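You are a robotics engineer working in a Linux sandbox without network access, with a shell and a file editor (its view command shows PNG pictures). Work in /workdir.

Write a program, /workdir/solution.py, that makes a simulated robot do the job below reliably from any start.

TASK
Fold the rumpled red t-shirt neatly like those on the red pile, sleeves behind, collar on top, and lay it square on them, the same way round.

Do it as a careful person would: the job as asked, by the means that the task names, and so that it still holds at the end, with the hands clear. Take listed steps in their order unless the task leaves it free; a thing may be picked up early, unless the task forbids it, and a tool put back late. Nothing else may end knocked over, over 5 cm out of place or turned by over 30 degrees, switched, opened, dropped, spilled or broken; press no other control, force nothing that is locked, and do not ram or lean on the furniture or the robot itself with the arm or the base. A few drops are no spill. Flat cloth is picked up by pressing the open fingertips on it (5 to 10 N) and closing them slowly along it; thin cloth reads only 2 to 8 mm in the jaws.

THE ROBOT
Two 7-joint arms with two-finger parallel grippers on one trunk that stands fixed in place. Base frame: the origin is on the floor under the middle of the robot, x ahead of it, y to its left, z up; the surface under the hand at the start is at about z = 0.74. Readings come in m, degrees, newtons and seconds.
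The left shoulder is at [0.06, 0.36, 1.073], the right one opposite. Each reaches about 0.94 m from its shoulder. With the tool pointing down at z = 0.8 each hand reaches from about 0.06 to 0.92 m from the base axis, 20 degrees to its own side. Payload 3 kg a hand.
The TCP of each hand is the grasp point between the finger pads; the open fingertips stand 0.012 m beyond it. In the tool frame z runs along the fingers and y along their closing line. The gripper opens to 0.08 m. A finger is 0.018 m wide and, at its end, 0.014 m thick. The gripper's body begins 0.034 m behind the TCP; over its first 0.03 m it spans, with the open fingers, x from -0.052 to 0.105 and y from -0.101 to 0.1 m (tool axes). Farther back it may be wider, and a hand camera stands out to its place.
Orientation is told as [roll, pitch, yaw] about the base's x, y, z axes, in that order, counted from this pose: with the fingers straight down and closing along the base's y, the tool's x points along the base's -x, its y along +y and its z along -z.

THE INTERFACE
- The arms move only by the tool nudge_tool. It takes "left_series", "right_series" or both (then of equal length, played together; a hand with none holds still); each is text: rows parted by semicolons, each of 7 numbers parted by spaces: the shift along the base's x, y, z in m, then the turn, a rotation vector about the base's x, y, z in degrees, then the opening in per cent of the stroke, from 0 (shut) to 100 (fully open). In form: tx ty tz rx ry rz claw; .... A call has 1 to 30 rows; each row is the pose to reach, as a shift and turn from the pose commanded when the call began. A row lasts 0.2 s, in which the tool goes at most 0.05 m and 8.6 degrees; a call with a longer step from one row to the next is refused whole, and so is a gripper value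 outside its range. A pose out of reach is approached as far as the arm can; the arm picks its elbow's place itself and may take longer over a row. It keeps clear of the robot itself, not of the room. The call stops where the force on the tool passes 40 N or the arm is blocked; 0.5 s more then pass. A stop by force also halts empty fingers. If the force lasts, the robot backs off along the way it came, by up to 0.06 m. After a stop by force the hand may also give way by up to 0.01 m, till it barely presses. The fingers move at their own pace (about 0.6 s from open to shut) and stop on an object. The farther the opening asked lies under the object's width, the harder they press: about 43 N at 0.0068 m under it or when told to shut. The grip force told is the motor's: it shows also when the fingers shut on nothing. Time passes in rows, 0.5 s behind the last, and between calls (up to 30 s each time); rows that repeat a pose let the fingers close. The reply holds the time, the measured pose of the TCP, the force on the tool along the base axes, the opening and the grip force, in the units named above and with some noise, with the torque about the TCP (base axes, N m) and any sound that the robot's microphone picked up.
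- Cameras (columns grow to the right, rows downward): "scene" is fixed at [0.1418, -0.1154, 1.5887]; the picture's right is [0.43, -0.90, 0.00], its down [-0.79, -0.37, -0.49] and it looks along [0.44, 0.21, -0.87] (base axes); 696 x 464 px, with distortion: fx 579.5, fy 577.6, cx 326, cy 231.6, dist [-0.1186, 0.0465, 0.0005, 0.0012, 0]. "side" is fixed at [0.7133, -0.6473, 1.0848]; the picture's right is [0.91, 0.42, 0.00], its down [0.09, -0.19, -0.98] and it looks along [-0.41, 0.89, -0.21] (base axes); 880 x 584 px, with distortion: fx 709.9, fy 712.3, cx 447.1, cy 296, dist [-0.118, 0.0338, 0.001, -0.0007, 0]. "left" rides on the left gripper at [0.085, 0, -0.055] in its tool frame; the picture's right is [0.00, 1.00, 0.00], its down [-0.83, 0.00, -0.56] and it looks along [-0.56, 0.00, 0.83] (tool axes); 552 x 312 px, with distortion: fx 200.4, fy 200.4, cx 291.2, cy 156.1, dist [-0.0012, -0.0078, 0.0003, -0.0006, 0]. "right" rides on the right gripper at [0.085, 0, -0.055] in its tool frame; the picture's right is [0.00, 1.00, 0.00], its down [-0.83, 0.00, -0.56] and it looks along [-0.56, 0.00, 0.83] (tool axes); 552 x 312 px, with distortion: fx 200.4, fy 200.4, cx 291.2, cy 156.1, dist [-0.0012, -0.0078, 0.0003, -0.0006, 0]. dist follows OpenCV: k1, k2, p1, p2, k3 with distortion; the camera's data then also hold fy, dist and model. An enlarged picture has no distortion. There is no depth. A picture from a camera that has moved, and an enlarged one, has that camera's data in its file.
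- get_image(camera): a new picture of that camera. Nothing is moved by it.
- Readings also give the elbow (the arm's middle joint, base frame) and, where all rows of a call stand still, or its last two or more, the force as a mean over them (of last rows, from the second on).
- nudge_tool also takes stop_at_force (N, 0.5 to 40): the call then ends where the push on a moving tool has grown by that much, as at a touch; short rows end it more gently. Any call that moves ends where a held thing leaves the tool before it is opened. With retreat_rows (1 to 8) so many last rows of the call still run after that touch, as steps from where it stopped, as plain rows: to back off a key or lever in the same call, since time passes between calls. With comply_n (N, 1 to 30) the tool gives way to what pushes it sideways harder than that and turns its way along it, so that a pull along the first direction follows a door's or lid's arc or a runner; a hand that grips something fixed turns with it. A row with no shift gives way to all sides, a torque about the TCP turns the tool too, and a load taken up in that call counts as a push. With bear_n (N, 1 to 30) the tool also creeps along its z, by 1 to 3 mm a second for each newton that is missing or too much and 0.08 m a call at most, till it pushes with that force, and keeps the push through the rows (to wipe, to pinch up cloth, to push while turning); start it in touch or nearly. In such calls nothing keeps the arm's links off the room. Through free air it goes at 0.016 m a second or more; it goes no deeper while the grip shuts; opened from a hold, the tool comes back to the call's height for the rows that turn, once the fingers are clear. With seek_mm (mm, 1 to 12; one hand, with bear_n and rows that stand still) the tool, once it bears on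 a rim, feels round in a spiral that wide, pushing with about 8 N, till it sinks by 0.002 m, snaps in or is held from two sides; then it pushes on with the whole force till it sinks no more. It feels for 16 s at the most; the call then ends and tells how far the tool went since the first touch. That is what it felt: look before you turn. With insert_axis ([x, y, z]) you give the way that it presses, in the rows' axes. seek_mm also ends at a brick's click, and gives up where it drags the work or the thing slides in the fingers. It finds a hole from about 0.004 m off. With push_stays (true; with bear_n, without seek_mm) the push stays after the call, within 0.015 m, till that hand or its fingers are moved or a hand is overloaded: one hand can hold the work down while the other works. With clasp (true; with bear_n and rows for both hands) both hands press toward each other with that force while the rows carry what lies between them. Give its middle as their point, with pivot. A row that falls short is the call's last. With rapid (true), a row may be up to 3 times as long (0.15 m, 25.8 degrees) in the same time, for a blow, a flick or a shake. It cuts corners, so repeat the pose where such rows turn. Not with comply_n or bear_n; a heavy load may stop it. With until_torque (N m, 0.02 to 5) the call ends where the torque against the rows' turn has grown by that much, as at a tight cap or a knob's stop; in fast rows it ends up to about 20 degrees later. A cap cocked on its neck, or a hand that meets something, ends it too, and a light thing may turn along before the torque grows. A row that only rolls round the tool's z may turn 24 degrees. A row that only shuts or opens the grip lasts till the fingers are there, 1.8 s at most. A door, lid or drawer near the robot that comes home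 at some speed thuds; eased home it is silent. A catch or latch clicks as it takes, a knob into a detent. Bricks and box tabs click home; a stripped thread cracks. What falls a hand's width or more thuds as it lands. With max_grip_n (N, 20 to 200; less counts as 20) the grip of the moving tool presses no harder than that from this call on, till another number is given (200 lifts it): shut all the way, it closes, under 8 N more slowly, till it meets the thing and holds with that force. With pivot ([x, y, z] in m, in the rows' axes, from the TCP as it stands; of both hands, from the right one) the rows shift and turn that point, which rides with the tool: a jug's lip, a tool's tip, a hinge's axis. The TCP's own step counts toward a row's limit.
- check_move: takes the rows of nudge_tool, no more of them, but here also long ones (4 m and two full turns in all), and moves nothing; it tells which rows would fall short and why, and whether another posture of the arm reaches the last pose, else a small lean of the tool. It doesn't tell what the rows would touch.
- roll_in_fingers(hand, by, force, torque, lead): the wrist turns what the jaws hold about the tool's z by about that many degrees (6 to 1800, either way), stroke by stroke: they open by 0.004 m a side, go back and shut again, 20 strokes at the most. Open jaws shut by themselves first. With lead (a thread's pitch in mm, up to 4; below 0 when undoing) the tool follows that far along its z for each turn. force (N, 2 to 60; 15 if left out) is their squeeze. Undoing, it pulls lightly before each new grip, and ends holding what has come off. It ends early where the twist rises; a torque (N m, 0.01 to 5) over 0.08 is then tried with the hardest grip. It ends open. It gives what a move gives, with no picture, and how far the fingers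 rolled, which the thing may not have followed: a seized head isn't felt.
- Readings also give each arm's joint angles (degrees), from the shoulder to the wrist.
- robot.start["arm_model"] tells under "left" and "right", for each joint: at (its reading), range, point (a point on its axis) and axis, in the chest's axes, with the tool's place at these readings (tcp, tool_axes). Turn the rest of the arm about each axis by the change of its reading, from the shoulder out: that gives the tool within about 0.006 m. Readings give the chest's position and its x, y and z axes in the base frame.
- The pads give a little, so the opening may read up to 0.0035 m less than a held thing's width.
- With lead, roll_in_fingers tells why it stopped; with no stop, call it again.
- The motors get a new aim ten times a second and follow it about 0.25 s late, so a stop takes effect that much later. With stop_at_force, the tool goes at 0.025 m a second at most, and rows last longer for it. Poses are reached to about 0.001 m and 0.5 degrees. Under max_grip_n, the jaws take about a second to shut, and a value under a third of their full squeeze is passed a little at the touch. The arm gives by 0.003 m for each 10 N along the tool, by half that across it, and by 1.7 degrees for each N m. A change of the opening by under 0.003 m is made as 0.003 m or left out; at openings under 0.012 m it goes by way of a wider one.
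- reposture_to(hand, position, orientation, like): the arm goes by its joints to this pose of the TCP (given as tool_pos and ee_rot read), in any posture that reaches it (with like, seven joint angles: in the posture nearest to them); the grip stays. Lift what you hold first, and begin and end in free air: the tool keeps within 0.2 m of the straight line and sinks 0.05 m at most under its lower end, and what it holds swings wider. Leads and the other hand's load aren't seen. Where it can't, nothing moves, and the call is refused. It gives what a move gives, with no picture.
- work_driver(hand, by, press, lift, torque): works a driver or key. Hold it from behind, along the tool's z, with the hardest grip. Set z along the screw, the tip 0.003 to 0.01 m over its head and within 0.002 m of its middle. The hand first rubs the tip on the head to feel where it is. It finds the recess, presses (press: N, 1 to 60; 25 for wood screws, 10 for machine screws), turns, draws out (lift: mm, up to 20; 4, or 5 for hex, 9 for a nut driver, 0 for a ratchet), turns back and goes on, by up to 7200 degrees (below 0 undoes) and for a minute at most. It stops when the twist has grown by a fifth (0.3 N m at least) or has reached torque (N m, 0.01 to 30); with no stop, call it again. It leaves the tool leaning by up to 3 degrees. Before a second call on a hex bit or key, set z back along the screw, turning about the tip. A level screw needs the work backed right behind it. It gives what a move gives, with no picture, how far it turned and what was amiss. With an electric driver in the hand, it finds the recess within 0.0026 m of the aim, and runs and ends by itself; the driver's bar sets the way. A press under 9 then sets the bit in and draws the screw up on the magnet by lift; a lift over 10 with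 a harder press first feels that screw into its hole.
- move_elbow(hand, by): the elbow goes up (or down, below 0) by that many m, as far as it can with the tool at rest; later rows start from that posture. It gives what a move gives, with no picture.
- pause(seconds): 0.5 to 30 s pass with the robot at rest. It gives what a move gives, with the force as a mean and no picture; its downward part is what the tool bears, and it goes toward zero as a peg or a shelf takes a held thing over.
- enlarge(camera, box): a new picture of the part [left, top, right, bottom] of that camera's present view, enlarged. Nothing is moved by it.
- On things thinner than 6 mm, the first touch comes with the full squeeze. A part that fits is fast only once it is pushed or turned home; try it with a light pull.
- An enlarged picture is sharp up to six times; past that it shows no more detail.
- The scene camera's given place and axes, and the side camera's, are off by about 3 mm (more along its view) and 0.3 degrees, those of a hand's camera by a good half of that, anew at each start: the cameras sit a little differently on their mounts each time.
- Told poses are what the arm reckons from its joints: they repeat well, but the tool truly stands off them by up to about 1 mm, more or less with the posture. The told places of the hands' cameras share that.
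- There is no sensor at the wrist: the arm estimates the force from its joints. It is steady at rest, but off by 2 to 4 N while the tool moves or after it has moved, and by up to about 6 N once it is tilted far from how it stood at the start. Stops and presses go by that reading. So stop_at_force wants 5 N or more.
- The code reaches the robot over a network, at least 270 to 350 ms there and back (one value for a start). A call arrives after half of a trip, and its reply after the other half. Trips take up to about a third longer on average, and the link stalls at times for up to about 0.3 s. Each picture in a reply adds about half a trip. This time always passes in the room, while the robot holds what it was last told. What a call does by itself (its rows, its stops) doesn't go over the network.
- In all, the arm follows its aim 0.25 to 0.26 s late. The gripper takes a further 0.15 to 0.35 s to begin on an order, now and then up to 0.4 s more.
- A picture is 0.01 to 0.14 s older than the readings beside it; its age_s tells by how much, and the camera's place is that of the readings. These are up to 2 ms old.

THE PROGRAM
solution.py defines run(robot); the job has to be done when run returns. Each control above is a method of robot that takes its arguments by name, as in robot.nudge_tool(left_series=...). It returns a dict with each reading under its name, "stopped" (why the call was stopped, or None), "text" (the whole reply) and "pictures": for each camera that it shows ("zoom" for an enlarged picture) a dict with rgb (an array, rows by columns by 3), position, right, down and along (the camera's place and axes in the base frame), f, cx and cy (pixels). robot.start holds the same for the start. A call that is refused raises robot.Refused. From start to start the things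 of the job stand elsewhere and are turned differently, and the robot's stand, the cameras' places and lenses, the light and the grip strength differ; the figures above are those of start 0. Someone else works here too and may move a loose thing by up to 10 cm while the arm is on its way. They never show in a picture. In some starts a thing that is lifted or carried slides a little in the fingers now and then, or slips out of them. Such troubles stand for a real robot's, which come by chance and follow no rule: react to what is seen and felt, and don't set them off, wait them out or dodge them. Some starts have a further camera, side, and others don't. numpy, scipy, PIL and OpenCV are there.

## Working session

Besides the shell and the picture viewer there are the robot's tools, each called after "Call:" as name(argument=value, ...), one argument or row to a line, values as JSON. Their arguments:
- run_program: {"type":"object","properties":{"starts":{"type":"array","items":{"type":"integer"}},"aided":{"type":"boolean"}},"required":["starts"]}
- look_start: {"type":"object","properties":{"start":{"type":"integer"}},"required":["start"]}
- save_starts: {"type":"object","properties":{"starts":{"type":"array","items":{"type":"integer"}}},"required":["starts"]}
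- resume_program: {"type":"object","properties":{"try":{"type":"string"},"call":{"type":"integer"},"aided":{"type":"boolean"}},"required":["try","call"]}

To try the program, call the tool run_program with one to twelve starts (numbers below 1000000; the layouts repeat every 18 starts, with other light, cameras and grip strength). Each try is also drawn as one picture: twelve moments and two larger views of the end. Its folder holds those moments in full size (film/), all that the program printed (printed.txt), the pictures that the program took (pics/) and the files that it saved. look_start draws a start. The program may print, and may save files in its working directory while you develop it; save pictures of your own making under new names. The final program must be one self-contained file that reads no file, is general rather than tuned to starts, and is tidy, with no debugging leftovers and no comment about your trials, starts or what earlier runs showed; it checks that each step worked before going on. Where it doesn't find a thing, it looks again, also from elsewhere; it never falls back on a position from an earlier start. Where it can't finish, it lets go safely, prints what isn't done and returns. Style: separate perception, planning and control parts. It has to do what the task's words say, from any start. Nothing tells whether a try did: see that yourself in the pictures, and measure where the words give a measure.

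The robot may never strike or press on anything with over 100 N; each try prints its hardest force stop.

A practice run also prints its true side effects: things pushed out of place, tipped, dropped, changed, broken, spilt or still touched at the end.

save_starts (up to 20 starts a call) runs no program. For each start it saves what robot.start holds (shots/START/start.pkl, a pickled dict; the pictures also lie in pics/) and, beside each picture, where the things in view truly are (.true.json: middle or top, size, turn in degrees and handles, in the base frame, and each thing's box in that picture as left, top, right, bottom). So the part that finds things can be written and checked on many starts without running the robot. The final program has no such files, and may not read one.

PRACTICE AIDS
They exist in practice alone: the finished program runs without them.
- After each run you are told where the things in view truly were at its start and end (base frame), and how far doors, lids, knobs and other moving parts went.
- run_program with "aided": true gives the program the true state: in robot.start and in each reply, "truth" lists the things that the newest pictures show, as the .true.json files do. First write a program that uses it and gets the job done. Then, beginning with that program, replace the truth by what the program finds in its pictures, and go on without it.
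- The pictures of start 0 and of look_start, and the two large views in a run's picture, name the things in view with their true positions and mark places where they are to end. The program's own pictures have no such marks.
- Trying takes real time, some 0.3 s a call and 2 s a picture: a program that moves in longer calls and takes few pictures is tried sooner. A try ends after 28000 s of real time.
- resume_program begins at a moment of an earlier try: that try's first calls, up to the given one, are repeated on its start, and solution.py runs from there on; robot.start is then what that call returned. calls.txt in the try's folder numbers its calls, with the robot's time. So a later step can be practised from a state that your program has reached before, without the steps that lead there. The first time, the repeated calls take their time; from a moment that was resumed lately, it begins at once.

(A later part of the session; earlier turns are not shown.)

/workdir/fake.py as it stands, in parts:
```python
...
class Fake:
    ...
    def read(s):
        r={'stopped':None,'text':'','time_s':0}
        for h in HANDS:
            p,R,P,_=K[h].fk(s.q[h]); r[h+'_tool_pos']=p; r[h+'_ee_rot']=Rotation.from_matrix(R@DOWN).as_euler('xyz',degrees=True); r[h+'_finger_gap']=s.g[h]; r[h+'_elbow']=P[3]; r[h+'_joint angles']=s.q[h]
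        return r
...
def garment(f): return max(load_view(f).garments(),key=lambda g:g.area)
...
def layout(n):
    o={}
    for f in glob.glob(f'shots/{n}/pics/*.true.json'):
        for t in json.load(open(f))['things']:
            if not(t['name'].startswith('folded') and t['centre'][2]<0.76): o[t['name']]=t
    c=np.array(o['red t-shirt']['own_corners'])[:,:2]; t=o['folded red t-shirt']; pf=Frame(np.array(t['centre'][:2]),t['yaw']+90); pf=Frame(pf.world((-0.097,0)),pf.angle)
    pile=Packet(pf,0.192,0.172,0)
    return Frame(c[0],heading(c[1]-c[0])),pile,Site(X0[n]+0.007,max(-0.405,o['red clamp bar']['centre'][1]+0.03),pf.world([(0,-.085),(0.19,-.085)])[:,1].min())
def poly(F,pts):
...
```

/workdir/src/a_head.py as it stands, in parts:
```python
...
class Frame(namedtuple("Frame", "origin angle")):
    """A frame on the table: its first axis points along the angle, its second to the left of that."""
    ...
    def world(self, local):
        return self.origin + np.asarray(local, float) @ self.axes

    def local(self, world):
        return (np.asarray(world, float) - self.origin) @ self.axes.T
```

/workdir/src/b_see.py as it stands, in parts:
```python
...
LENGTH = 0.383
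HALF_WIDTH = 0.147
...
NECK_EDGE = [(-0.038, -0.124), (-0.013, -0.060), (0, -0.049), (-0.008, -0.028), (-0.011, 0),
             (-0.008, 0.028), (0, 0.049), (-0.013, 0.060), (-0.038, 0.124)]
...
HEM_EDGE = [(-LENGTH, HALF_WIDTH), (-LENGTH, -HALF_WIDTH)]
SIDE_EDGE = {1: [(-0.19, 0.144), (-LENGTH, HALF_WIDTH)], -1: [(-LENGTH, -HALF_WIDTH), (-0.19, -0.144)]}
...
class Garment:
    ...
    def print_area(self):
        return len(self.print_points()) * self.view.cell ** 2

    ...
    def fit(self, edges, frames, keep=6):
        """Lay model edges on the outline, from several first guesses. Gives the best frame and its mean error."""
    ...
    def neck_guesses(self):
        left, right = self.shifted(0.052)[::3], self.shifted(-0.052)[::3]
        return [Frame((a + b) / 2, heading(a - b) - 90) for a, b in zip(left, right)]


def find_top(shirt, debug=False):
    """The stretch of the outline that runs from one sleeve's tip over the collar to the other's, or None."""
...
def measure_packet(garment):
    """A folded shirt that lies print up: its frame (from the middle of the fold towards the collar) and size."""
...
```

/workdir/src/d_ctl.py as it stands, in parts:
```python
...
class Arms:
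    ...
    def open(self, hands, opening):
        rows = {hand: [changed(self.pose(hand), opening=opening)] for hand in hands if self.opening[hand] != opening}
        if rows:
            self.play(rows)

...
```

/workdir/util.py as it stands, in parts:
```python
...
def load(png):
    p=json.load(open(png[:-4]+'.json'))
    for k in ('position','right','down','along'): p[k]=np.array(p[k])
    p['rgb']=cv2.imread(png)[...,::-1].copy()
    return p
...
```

View /workdir/view/a.png

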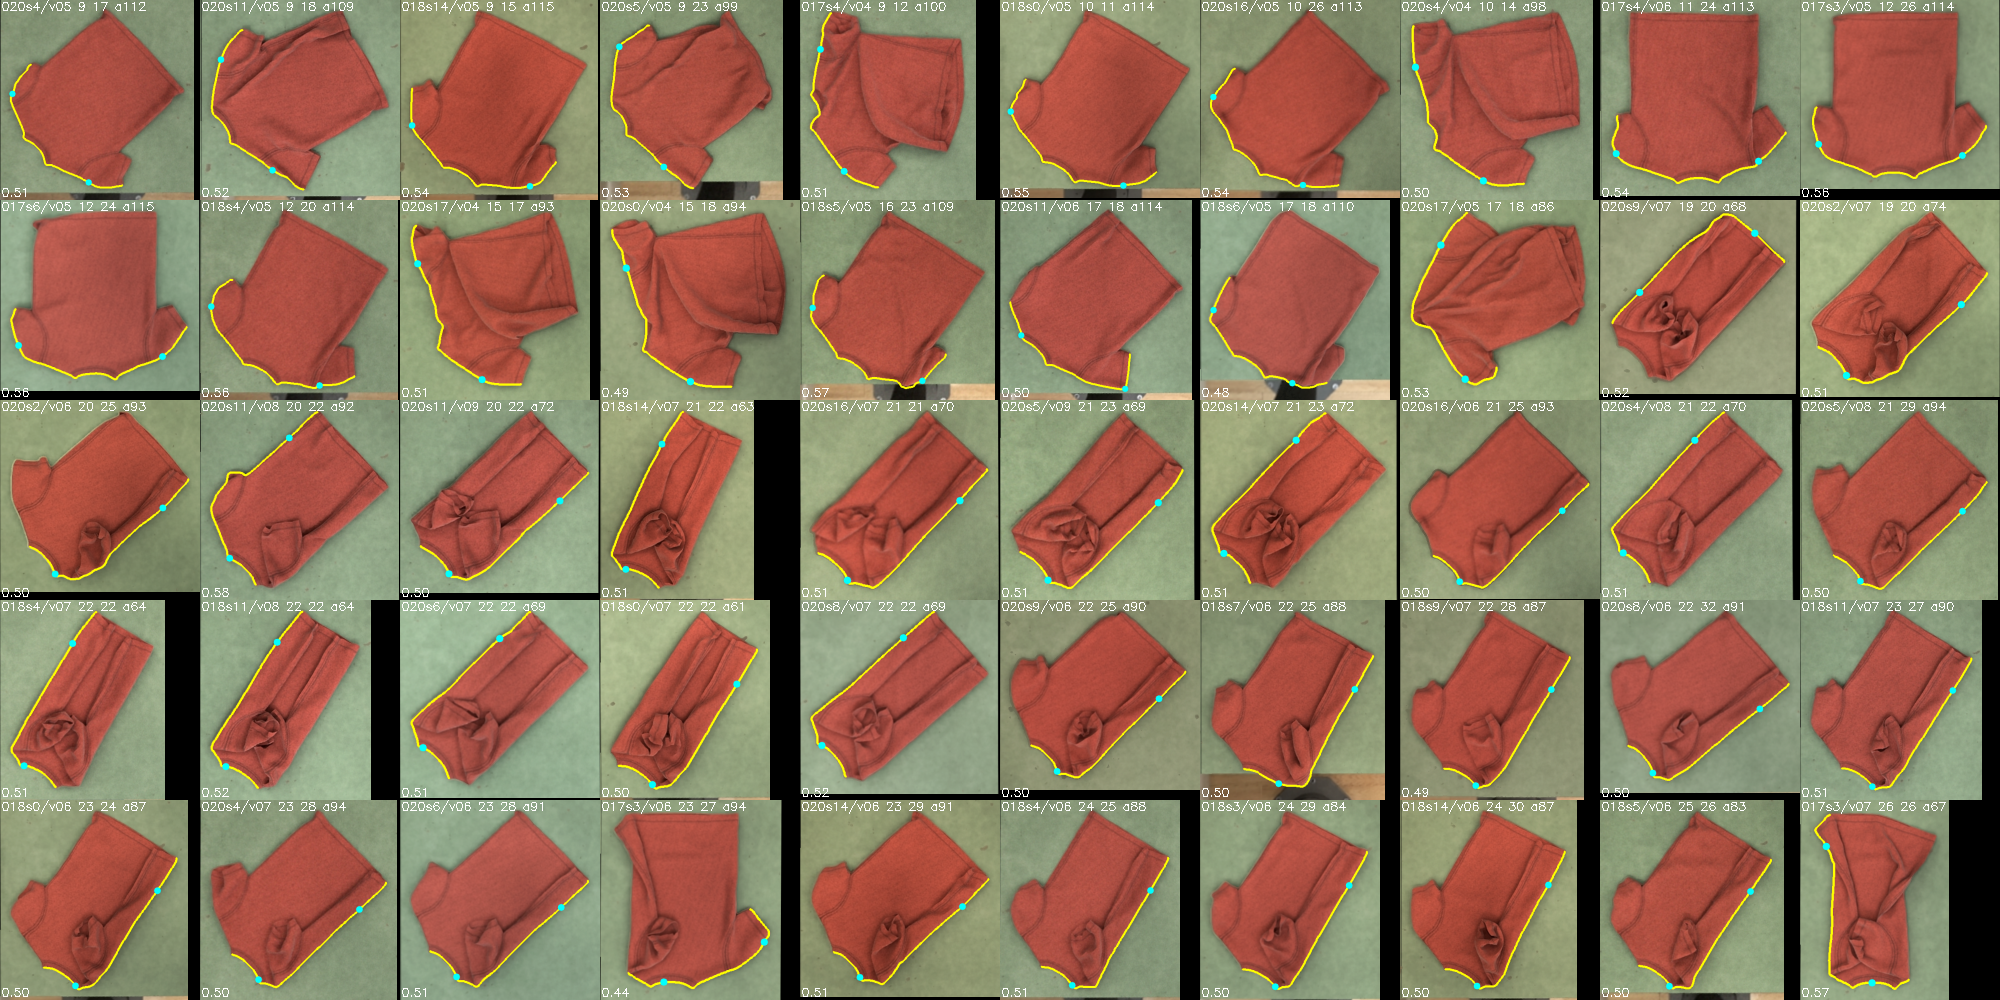

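```bash
cd /workdir && python3 - <<'E'
import sys
sys.argv=['x']
exec(open('fake.py').read().split("VERB=")[0])
for f in sorted(glob.glob('runs/020_*/v0[4-6].npz')+glob.glob('runs/018_*/v04.npz')):
    g=garment(f)
    if g.area<0.08: continue
    e,top,_=find_top(g,True)
    def centred(frame):
        along, across = frame.local(g.centre)
        return -0.21 < along < -0.10 and abs(across) < 0.06
    gu=[x for x in g.neck_guesses() if centred(x)]
    F,en=g.fit([NECK_EDGE],gu,keep=12)
    if e<0.019:
        mid=top[len(top)//2]; print(f[5:-4].replace('_start','s'),'top %.0f len %.2f neck %.1f off %.0f'%(e*1e3,len(top)*.002,en*1e3,F.local(mid)[1]*1e3),end=' | ')
print()
for n in range(18):
    F,pile,site=(lambda:None)(),None,None
    o={}
    for f in glob.glob(f'shots/{n}/pics/*.true.json'):
        for t in json.load(open(f))['things']:
            if not(t['name'].startswith('folded') and t['centre'][2]<0.76): o[t['name']]=t
    t=o['folded red t-shirt']; pf=Frame(np.array(t['centre'][:2]),t['yaw']+90); h=pf.world((-0.088,0.07)); w=o['red clamp bar']['centre'][1]+1.047
    th=np.radians(pf.angle); print(n,h.round(2),'th %.0f wall %.2f clear %.3f need %.3f'%(pf.angle,w,w-h[1],0.052*np.cos(th)+0.1*abs(np.sin(th))))
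E
```

```text
018s0/v04 top 6 len 0.52 neck 2.0 off 4 | 018s11/v04 top 5 len 0.53 neck 1.5 off 5 | 018s14/v04 top 4 len 0.52 neck 1.4 off 10 | 018s16/v04 top 4 len 0.52 neck 2.6 off -81 | 018s3/v04 top 5 len 0.51 neck 1.4 off 5 | 018s4/v04 top 4 len 0.51 neck 1.6 off 7 | 018s5/v04 top 3 len 0.52 neck 1.8 off 2 | 018s6/v04 top 4 len 0.52 neck 1.4 off 8 | 018s7/v04 top 4 len 0.53 neck 1.6 off 5 | 018s9/v04 top 3 len 0.52 neck 1.7 off 5 | 020s0/v04 top 15 len 0.49 neck 4.2 off -100 | 020s11/v04 top 5 len 0.52 neck 2.7 off -81 | 020s11/v05 top 9 len 0.52 neck 3.3 off -8 | 020s11/v06 top 17 len 0.50 neck 0.9 off 95 | 020s14/v04 top 7 len 0.52 neck 2.9 off 12 | 020s14/v05 top 8 len 0.54 neck 1.5 off 6 | 020s16/v04 top 4 len 0.52 neck 1.4 off 9 | 020s16/v05 top 10 len 0.54 neck 1.3 off -13 | 020s17/v04 top 15 len 0.51 neck 4.4 off -100 | 020s17/v05 top 17 len 0.53 neck 4.1 off -96 | 020s2/v04 top 4 len 0.53 neck 1.5 off 5 | 020s2/v05 top 5 len 0.51 neck 1.3 off 1 | 020s4/v04 top 10 len 0.50 neck 3.3 off -15 | 020s4/v05 top 9 len 0.51 neck 1.5 off -1 | 020s4/v06 top 3 len 0.52 neck 1.2 off -2 | 020s5/v04 top 6 len 0.50 neck 2.3 off -76 | 020s5/v05 top 9 len 0.53 neck 2.9 off -6 | 020s5/v06 top 6 len 0.52 neck 1.5 off -0 | 020s6/v04 top 4 len 0.53 neck 1.2 off 5 | 020s6/v05 top 8 len 0.54 neck 1.7 off -7 | 020s7/v04 top 3 len 0.52 neck 1.5 off 8 | 020s7/v05 top 5 len 0.53 neck 1.5 off 6 | 020s8/v04 top 5 len 0.52 neck 1.4 off 4 | 020s8/v05 top 7 len 0.54 neck 1.3 off 5 | 020s9/v04 top 3 len 0.52 neck 1.8 off 5 | 020s9/v05 top 6 len 0.53 neck 1.7 off 4 | 
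0 [0.52 0.34] th 2 wall 0.55 clear 0.214 need 0.055
1 [0.48 0.42] th 18 wall 0.60 clear 0.178 need 0.080
2 [0.56 0.38] th -24 wall 0.55 clear 0.167 need 0.088
3 [0.33 0.46] th -1 wall 0.60 clear 0.141 need 0.054
4 [0.48 0.45] th -37 wall 0.65 clear 0.201 need 0.102
5 [0.43 0.45] th -22 wall 0.60 clear 0.148 need 0.086
6 [0.44 0.37] th 31 wall 0.60 clear 0.233 need 0.096
7 [0.67 0.44] th 16 wall 0.60 clear 0.162 need 0.078
8 [0.37 0.34] th 11 wall 0.60 clear 0.263 need 0.070
9 [0.54 0.45] th 30 wall 0.70 clear 0.253 need 0.095
10 [0.42 0.47] th -6 wall 0.60 clear 0.129 need 0.062
11 [0.42 0.45] th -11 wall 0.55 clear 0.102 need 0.070
12 [0.38 0.5 ] th -5 wall 0.65 clear 0.148 need 0.061
13 [0.46 0.41] th 27 wall 0.60 clear 0.193 need 0.092
14 [0.36 0.4 ] th 7 wall 0.55 clear 0.153 need 0.064
15 [0.33 0.39] th -9 wall 0.55 clear 0.163 need 0.067
16 [0.36 0.27] th 11 wall 0.55 clear 0.284 need 0.070
17 [0.46 0.4 ] th -20 wall 0.60 clear 0.202 need 0.083
```

```bash
cd /workdir && for s in 6 5 11; do grep -A2 -E '^\[hang_and_lay' runs/020_start$s/log.txt | grep -E '^    [lr]' | cut -c5-62 | paste - - | sed -n '2p;5p;8p;11p'; done; python3 - <<'E'
import sys
sys.argv=['x']
exec(open('fake.py').read().split("VERB=")[0])
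hw=0.093
M={0:[NECK_EDGE,HEM_EDGE,*SIDE_EDGE.values()],
   1:[NECK_EDGE[:-1],[(-LENGTH,0.07),(-LENGTH,-HALF_WIDTH)],SIDE_EDGE[-1]],
   2:[NECK_EDGE[1:-1],[(-LENGTH,0.07),(-LENGTH,-0.07)],[(-0.19,hw),(-0.36,hw)],[(-0.36,-hw),(-0.19,-hw)]]}
for f in sorted(glob.glob('runs/020_*/v*.npz')):
    if int(f[-6:-4])<5: continue
    g=garment(f)
    if g.area<0.05: 
        p=measure_packet(g); print(f[9:-4],'a%.3f p%.1f'%(g.area,g.print_area()*1e4),p and np.round([p.frame.angle,p.length,p.width,p.overhang],3)); continue
    k=0 if g.area>0.103 else 1 if g.area>0.08 else 2
    F,e=g.fit(M[k],g.neck_guesses()); L=F.local(g.outline); out=[]
    for s in (1,-1):
        b=L[(L[:,0]<-0.2)&(L[:,0]>-0.37)&(s*L[:,1]>0),1]*s; u=L[(L[:,0]>-0.2)&(L[:,0]<-0.04)&(s*L[:,1]>0),1]*s; out+=[b.min(),b.max(),u.min(),u.max()]
    print(f[9:-4],k,'a%.3f e%.1f'%(g.area,e*1e3),np.round(np.array(out)*1e3).astype(int),'len %.0f'%(np.ptp(L[:,0])*1e3))
E
```

```text
l 0.315 -0.026 1.211 | -70 -0 -0 | F 0 -1 -1 | gap 2.2 | e	r 0.413 -0.295 1.160 | 110 -0 -0 | F -2 -0 -0 | gap 2.6 | 
l 0.730 -0.089 1.129 | -135 14 -10 | F -2 0 0 | gap 1.9 | 	r 0.554 -0.264 1.130 | 45 0 -0 | F 0 0 -2 | gap 2.2 | el 0
l 0.355 -0.025 1.211 | -70 0 0 | F 0 -1 -0 | gap 1.8 | el 	r 0.454 -0.295 1.160 | 110 0 -0 | F -1 2 -0 | gap 3.0 | el
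l 0.767 -0.096 1.129 | -135 23 -15 | F -1 -2 -1 | gap 2.4 	r 0.596 -0.268 1.130 | 45 0 -0 | F 0 1 -0 | gap 3.3 | el 0
l 0.769 -0.095 1.130 | -135 23 -15 | F -1 -0 -1 | gap 2.4 	r 0.594 -0.270 1.130 | 45 -0 0 | F -0 0 0 | gap 2.1 | el 0
l 0.771 -0.092 1.129 | -135 23 -15 | F -0 -2 -1 | gap 2.4 	r 0.592 -0.271 1.130 | 45 0 0 | F 0 2 -1 | gap 2.1 | el 0.
l 0.315 -0.025 1.211 | -70 0 -0 | F -1 -0 -1 | gap 2.1 | e	r 0.413 -0.295 1.161 | 110 -0 0 | F -2 0 1 | gap 2.7 | el 
l 0.730 -0.078 1.129 | -135 12 -8 | F -1 -1 -1 | gap 2.5 |	r 0.554 -0.253 1.130 | 45 0 -0 | F 0 0 1 | gap 2.1 | el 0.
l 0.723 -0.086 1.129 | -135 12 -8 | F -0 -1 -0 | gap 2.5 |	r 0.559 -0.250 1.130 | 45 -0 0 | F -0 2 1 | gap 2.3 | el 0
l 0.730 -0.077 1.130 | -135 15 -9 | F -2 -0 -0 | gap 2.5 |	r 0.554 -0.255 1.130 | 45 -0 -0 | F 1 1 1 | gap 2.1 | el 0
start11/v05 0 a0.109 e6.0 [137 148 110 225 114 130 107 183] len 390
start11/v06 0 a0.114 e3.9 [139 146 143 228 135 145 136 158] len 392
start11/v07 0 a0.116 e3.2 [141 144 142 232 141 144 140 175] len 391
start11/v08 1 a0.092 e2.2 [ 90  97  90  97 144 147 142 179] len 389
start11/v09 2 a0.072 e2.3 [ 93  97  86  95  93  97  94 102] len 387
start11/v10 a0.035 p31.3 [-4.4997e+01  1.8700e-01  1.9000e-01  5.0000e-03]
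start11/v11 a0.030 p32.6 [-1.0918e+01  1.9000e-01  1.7000e-01  1.0000e-03]
start14/v05 0 a0.113 e3.7 [138 147 136 200 131 143 143 196] len 388
start14/v06 1 a0.091 e2.6 [ 85  91  84  91 138 148 147 200] len 386
start14/v07 2 a0.072 e2.2 [93 97 92 98 91 97 93 95] len 389
start14/v08 a0.035 p29.3 [-4.1817e+01  1.9100e-01  1.9100e-01  6.0000e-03]
start14/v09 a0.030 p28.5 [6.858e+00 1.880e-01 1.690e-01 2.000e-03]
start14/v10 a0.039 p31.4 [3.362 0.191 0.215 0.004]
start16/v05 0 a0.113 e3.0 [131 141 134 211 142 146 143 179] len 387
start16/v06 1 a0.093 e1.5 [ 94  97  94  97 143 147 145 180] len 386
start16/v07 2 a0.070 e1.3 [91 94 93 97 89 94 92 97] len 386
start16/v08 a0.035 p30.7 [-4.1626e+01  1.8800e-01  1.9000e-01  4.0000e-03]
start16/v09 a0.030 p28.6 [1.0419e+01 1.8800e-01 1.6800e-01 2.0000e-03]
start16/v10 a0.031 p25.4 [9.469e+00 2.090e-01 1.600e-01 7.000e-03]
start17/v05 1 a0.086 e6.9 [ 38  96  41 174 139 152  62 194] len 377
start2/v05 0 a0.111 e4.2 [137 149 133 188 130 144 129 211] len 383
start2/v06 1 a0.093 e3.0 [ 90  96  89 105 131 146 139 213] len 385
start2/v07 2 a0.074 e4.2 [ 88  97  91 109  98 107  98 103] len 384
start2/v08 a0.036 p18.1 [-4.4049e+01  2.1100e-01  2.1700e-01  4.0000e-03]
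start2/v09 a0.030 p25.1 [-2.4242e+01  1.8800e-01  1.6800e-01  2.0000e-03]
start4/v05 0 a0.112 e2.6 [139 144 132 211 133 144 131 170] len 387
start4/v06 0 a0.117 e2.3 [136 144 138 215 137 145 138 213] len 387
start4/v07 1 a0.094 e2.0 [ 90  95  91  93 138 146 141 215] len 387
start4/v08 2 a0.070 e1.6 [92 97 91 93 92 95 90 93] len 387
start4/v09 a0.035 p30.7 [-4.4556e+01  1.8000e-01  1.9500e-01  2.0000e-03]
start4/v10 a0.030 p28.5 [-3.7617e+01  1.9000e-01  1.6800e-01  2.0000e-03]
start5/v05 1 a0.099 e7.8 [ 52 246  96 246  45 178 110 146] len 384
start5/v06 0 a0.111 e4.9 [122 141 131 194 137 145 133 212] len 380
start5/v07 0 a0.113 e3.5 [125 141 136 197 144 145 134 209] len 383
start5/v08 1 a0.094 e1.7 [ 90  97  91  94 144 146 140 216] len 385
start5/v09 2 a0.069 e1.6 [88 95 85 92 91 96 90 98] len 385
start5/v10 a0.034 p31.7 [-4.499e+01  1.850e-01  1.920e-01  4.000e-03]
start5/v11 a0.030 p32.4 [-2.2831e+01  1.8900e-01  1.6900e-01  1.0000e-03]
start5/v12 a0.038 p37.3 [-1.6405e+01  2.0700e-01  1.9700e-01  4.0000e-03]
start6/v05 0 a0.116 e2.6 [141 146 141 219 140 144 144 193] len 389
start6/v06 1 a0.091 e2.2 [ 85  90  86  91 144 148 147 196] len 388
start6/v07 2 a0.069 e1.8 [91 93 91 94 85 93 91 98] len 388
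start6/v08 a0.034 p37.0 [-4.2455e+01  1.8800e-01  1.8500e-01  4.0000e-03]
start7/v05 0 a0.115 e2.0 [142 146 126 211 137 146 137 204] len 387
start8/v05 0 a0.116 e2.6 [141 144 143 206 139 142 141 205] len 389
start8/v06 1 a0.091 e2.0 [ 81  83  78  84 144 147 146 210] len 388
start8/v07 2 a0.069 e1.6 [91 93 87 91 91 93 90 95] len 388
start8/v08 a0.033 p21.4 [-4.9506e+01  1.8800e-01  1.8600e-01  3.0000e-03]
start8/v09 a0.030 p36.0 [1.0193e+01 1.8800e-01 1.6800e-01 1.0000e-03]
start9/v05 0 a0.114 e3.4 [142 146 141 208 118 143 137 199] len 387
start9/v06 1 a0.090 e3.5 [ 86  88  87  91 122 146 143 205] len 384
start9/v07 2 a0.068 e2.3 [83 95 82 95 86 96 89 94] len 386
```

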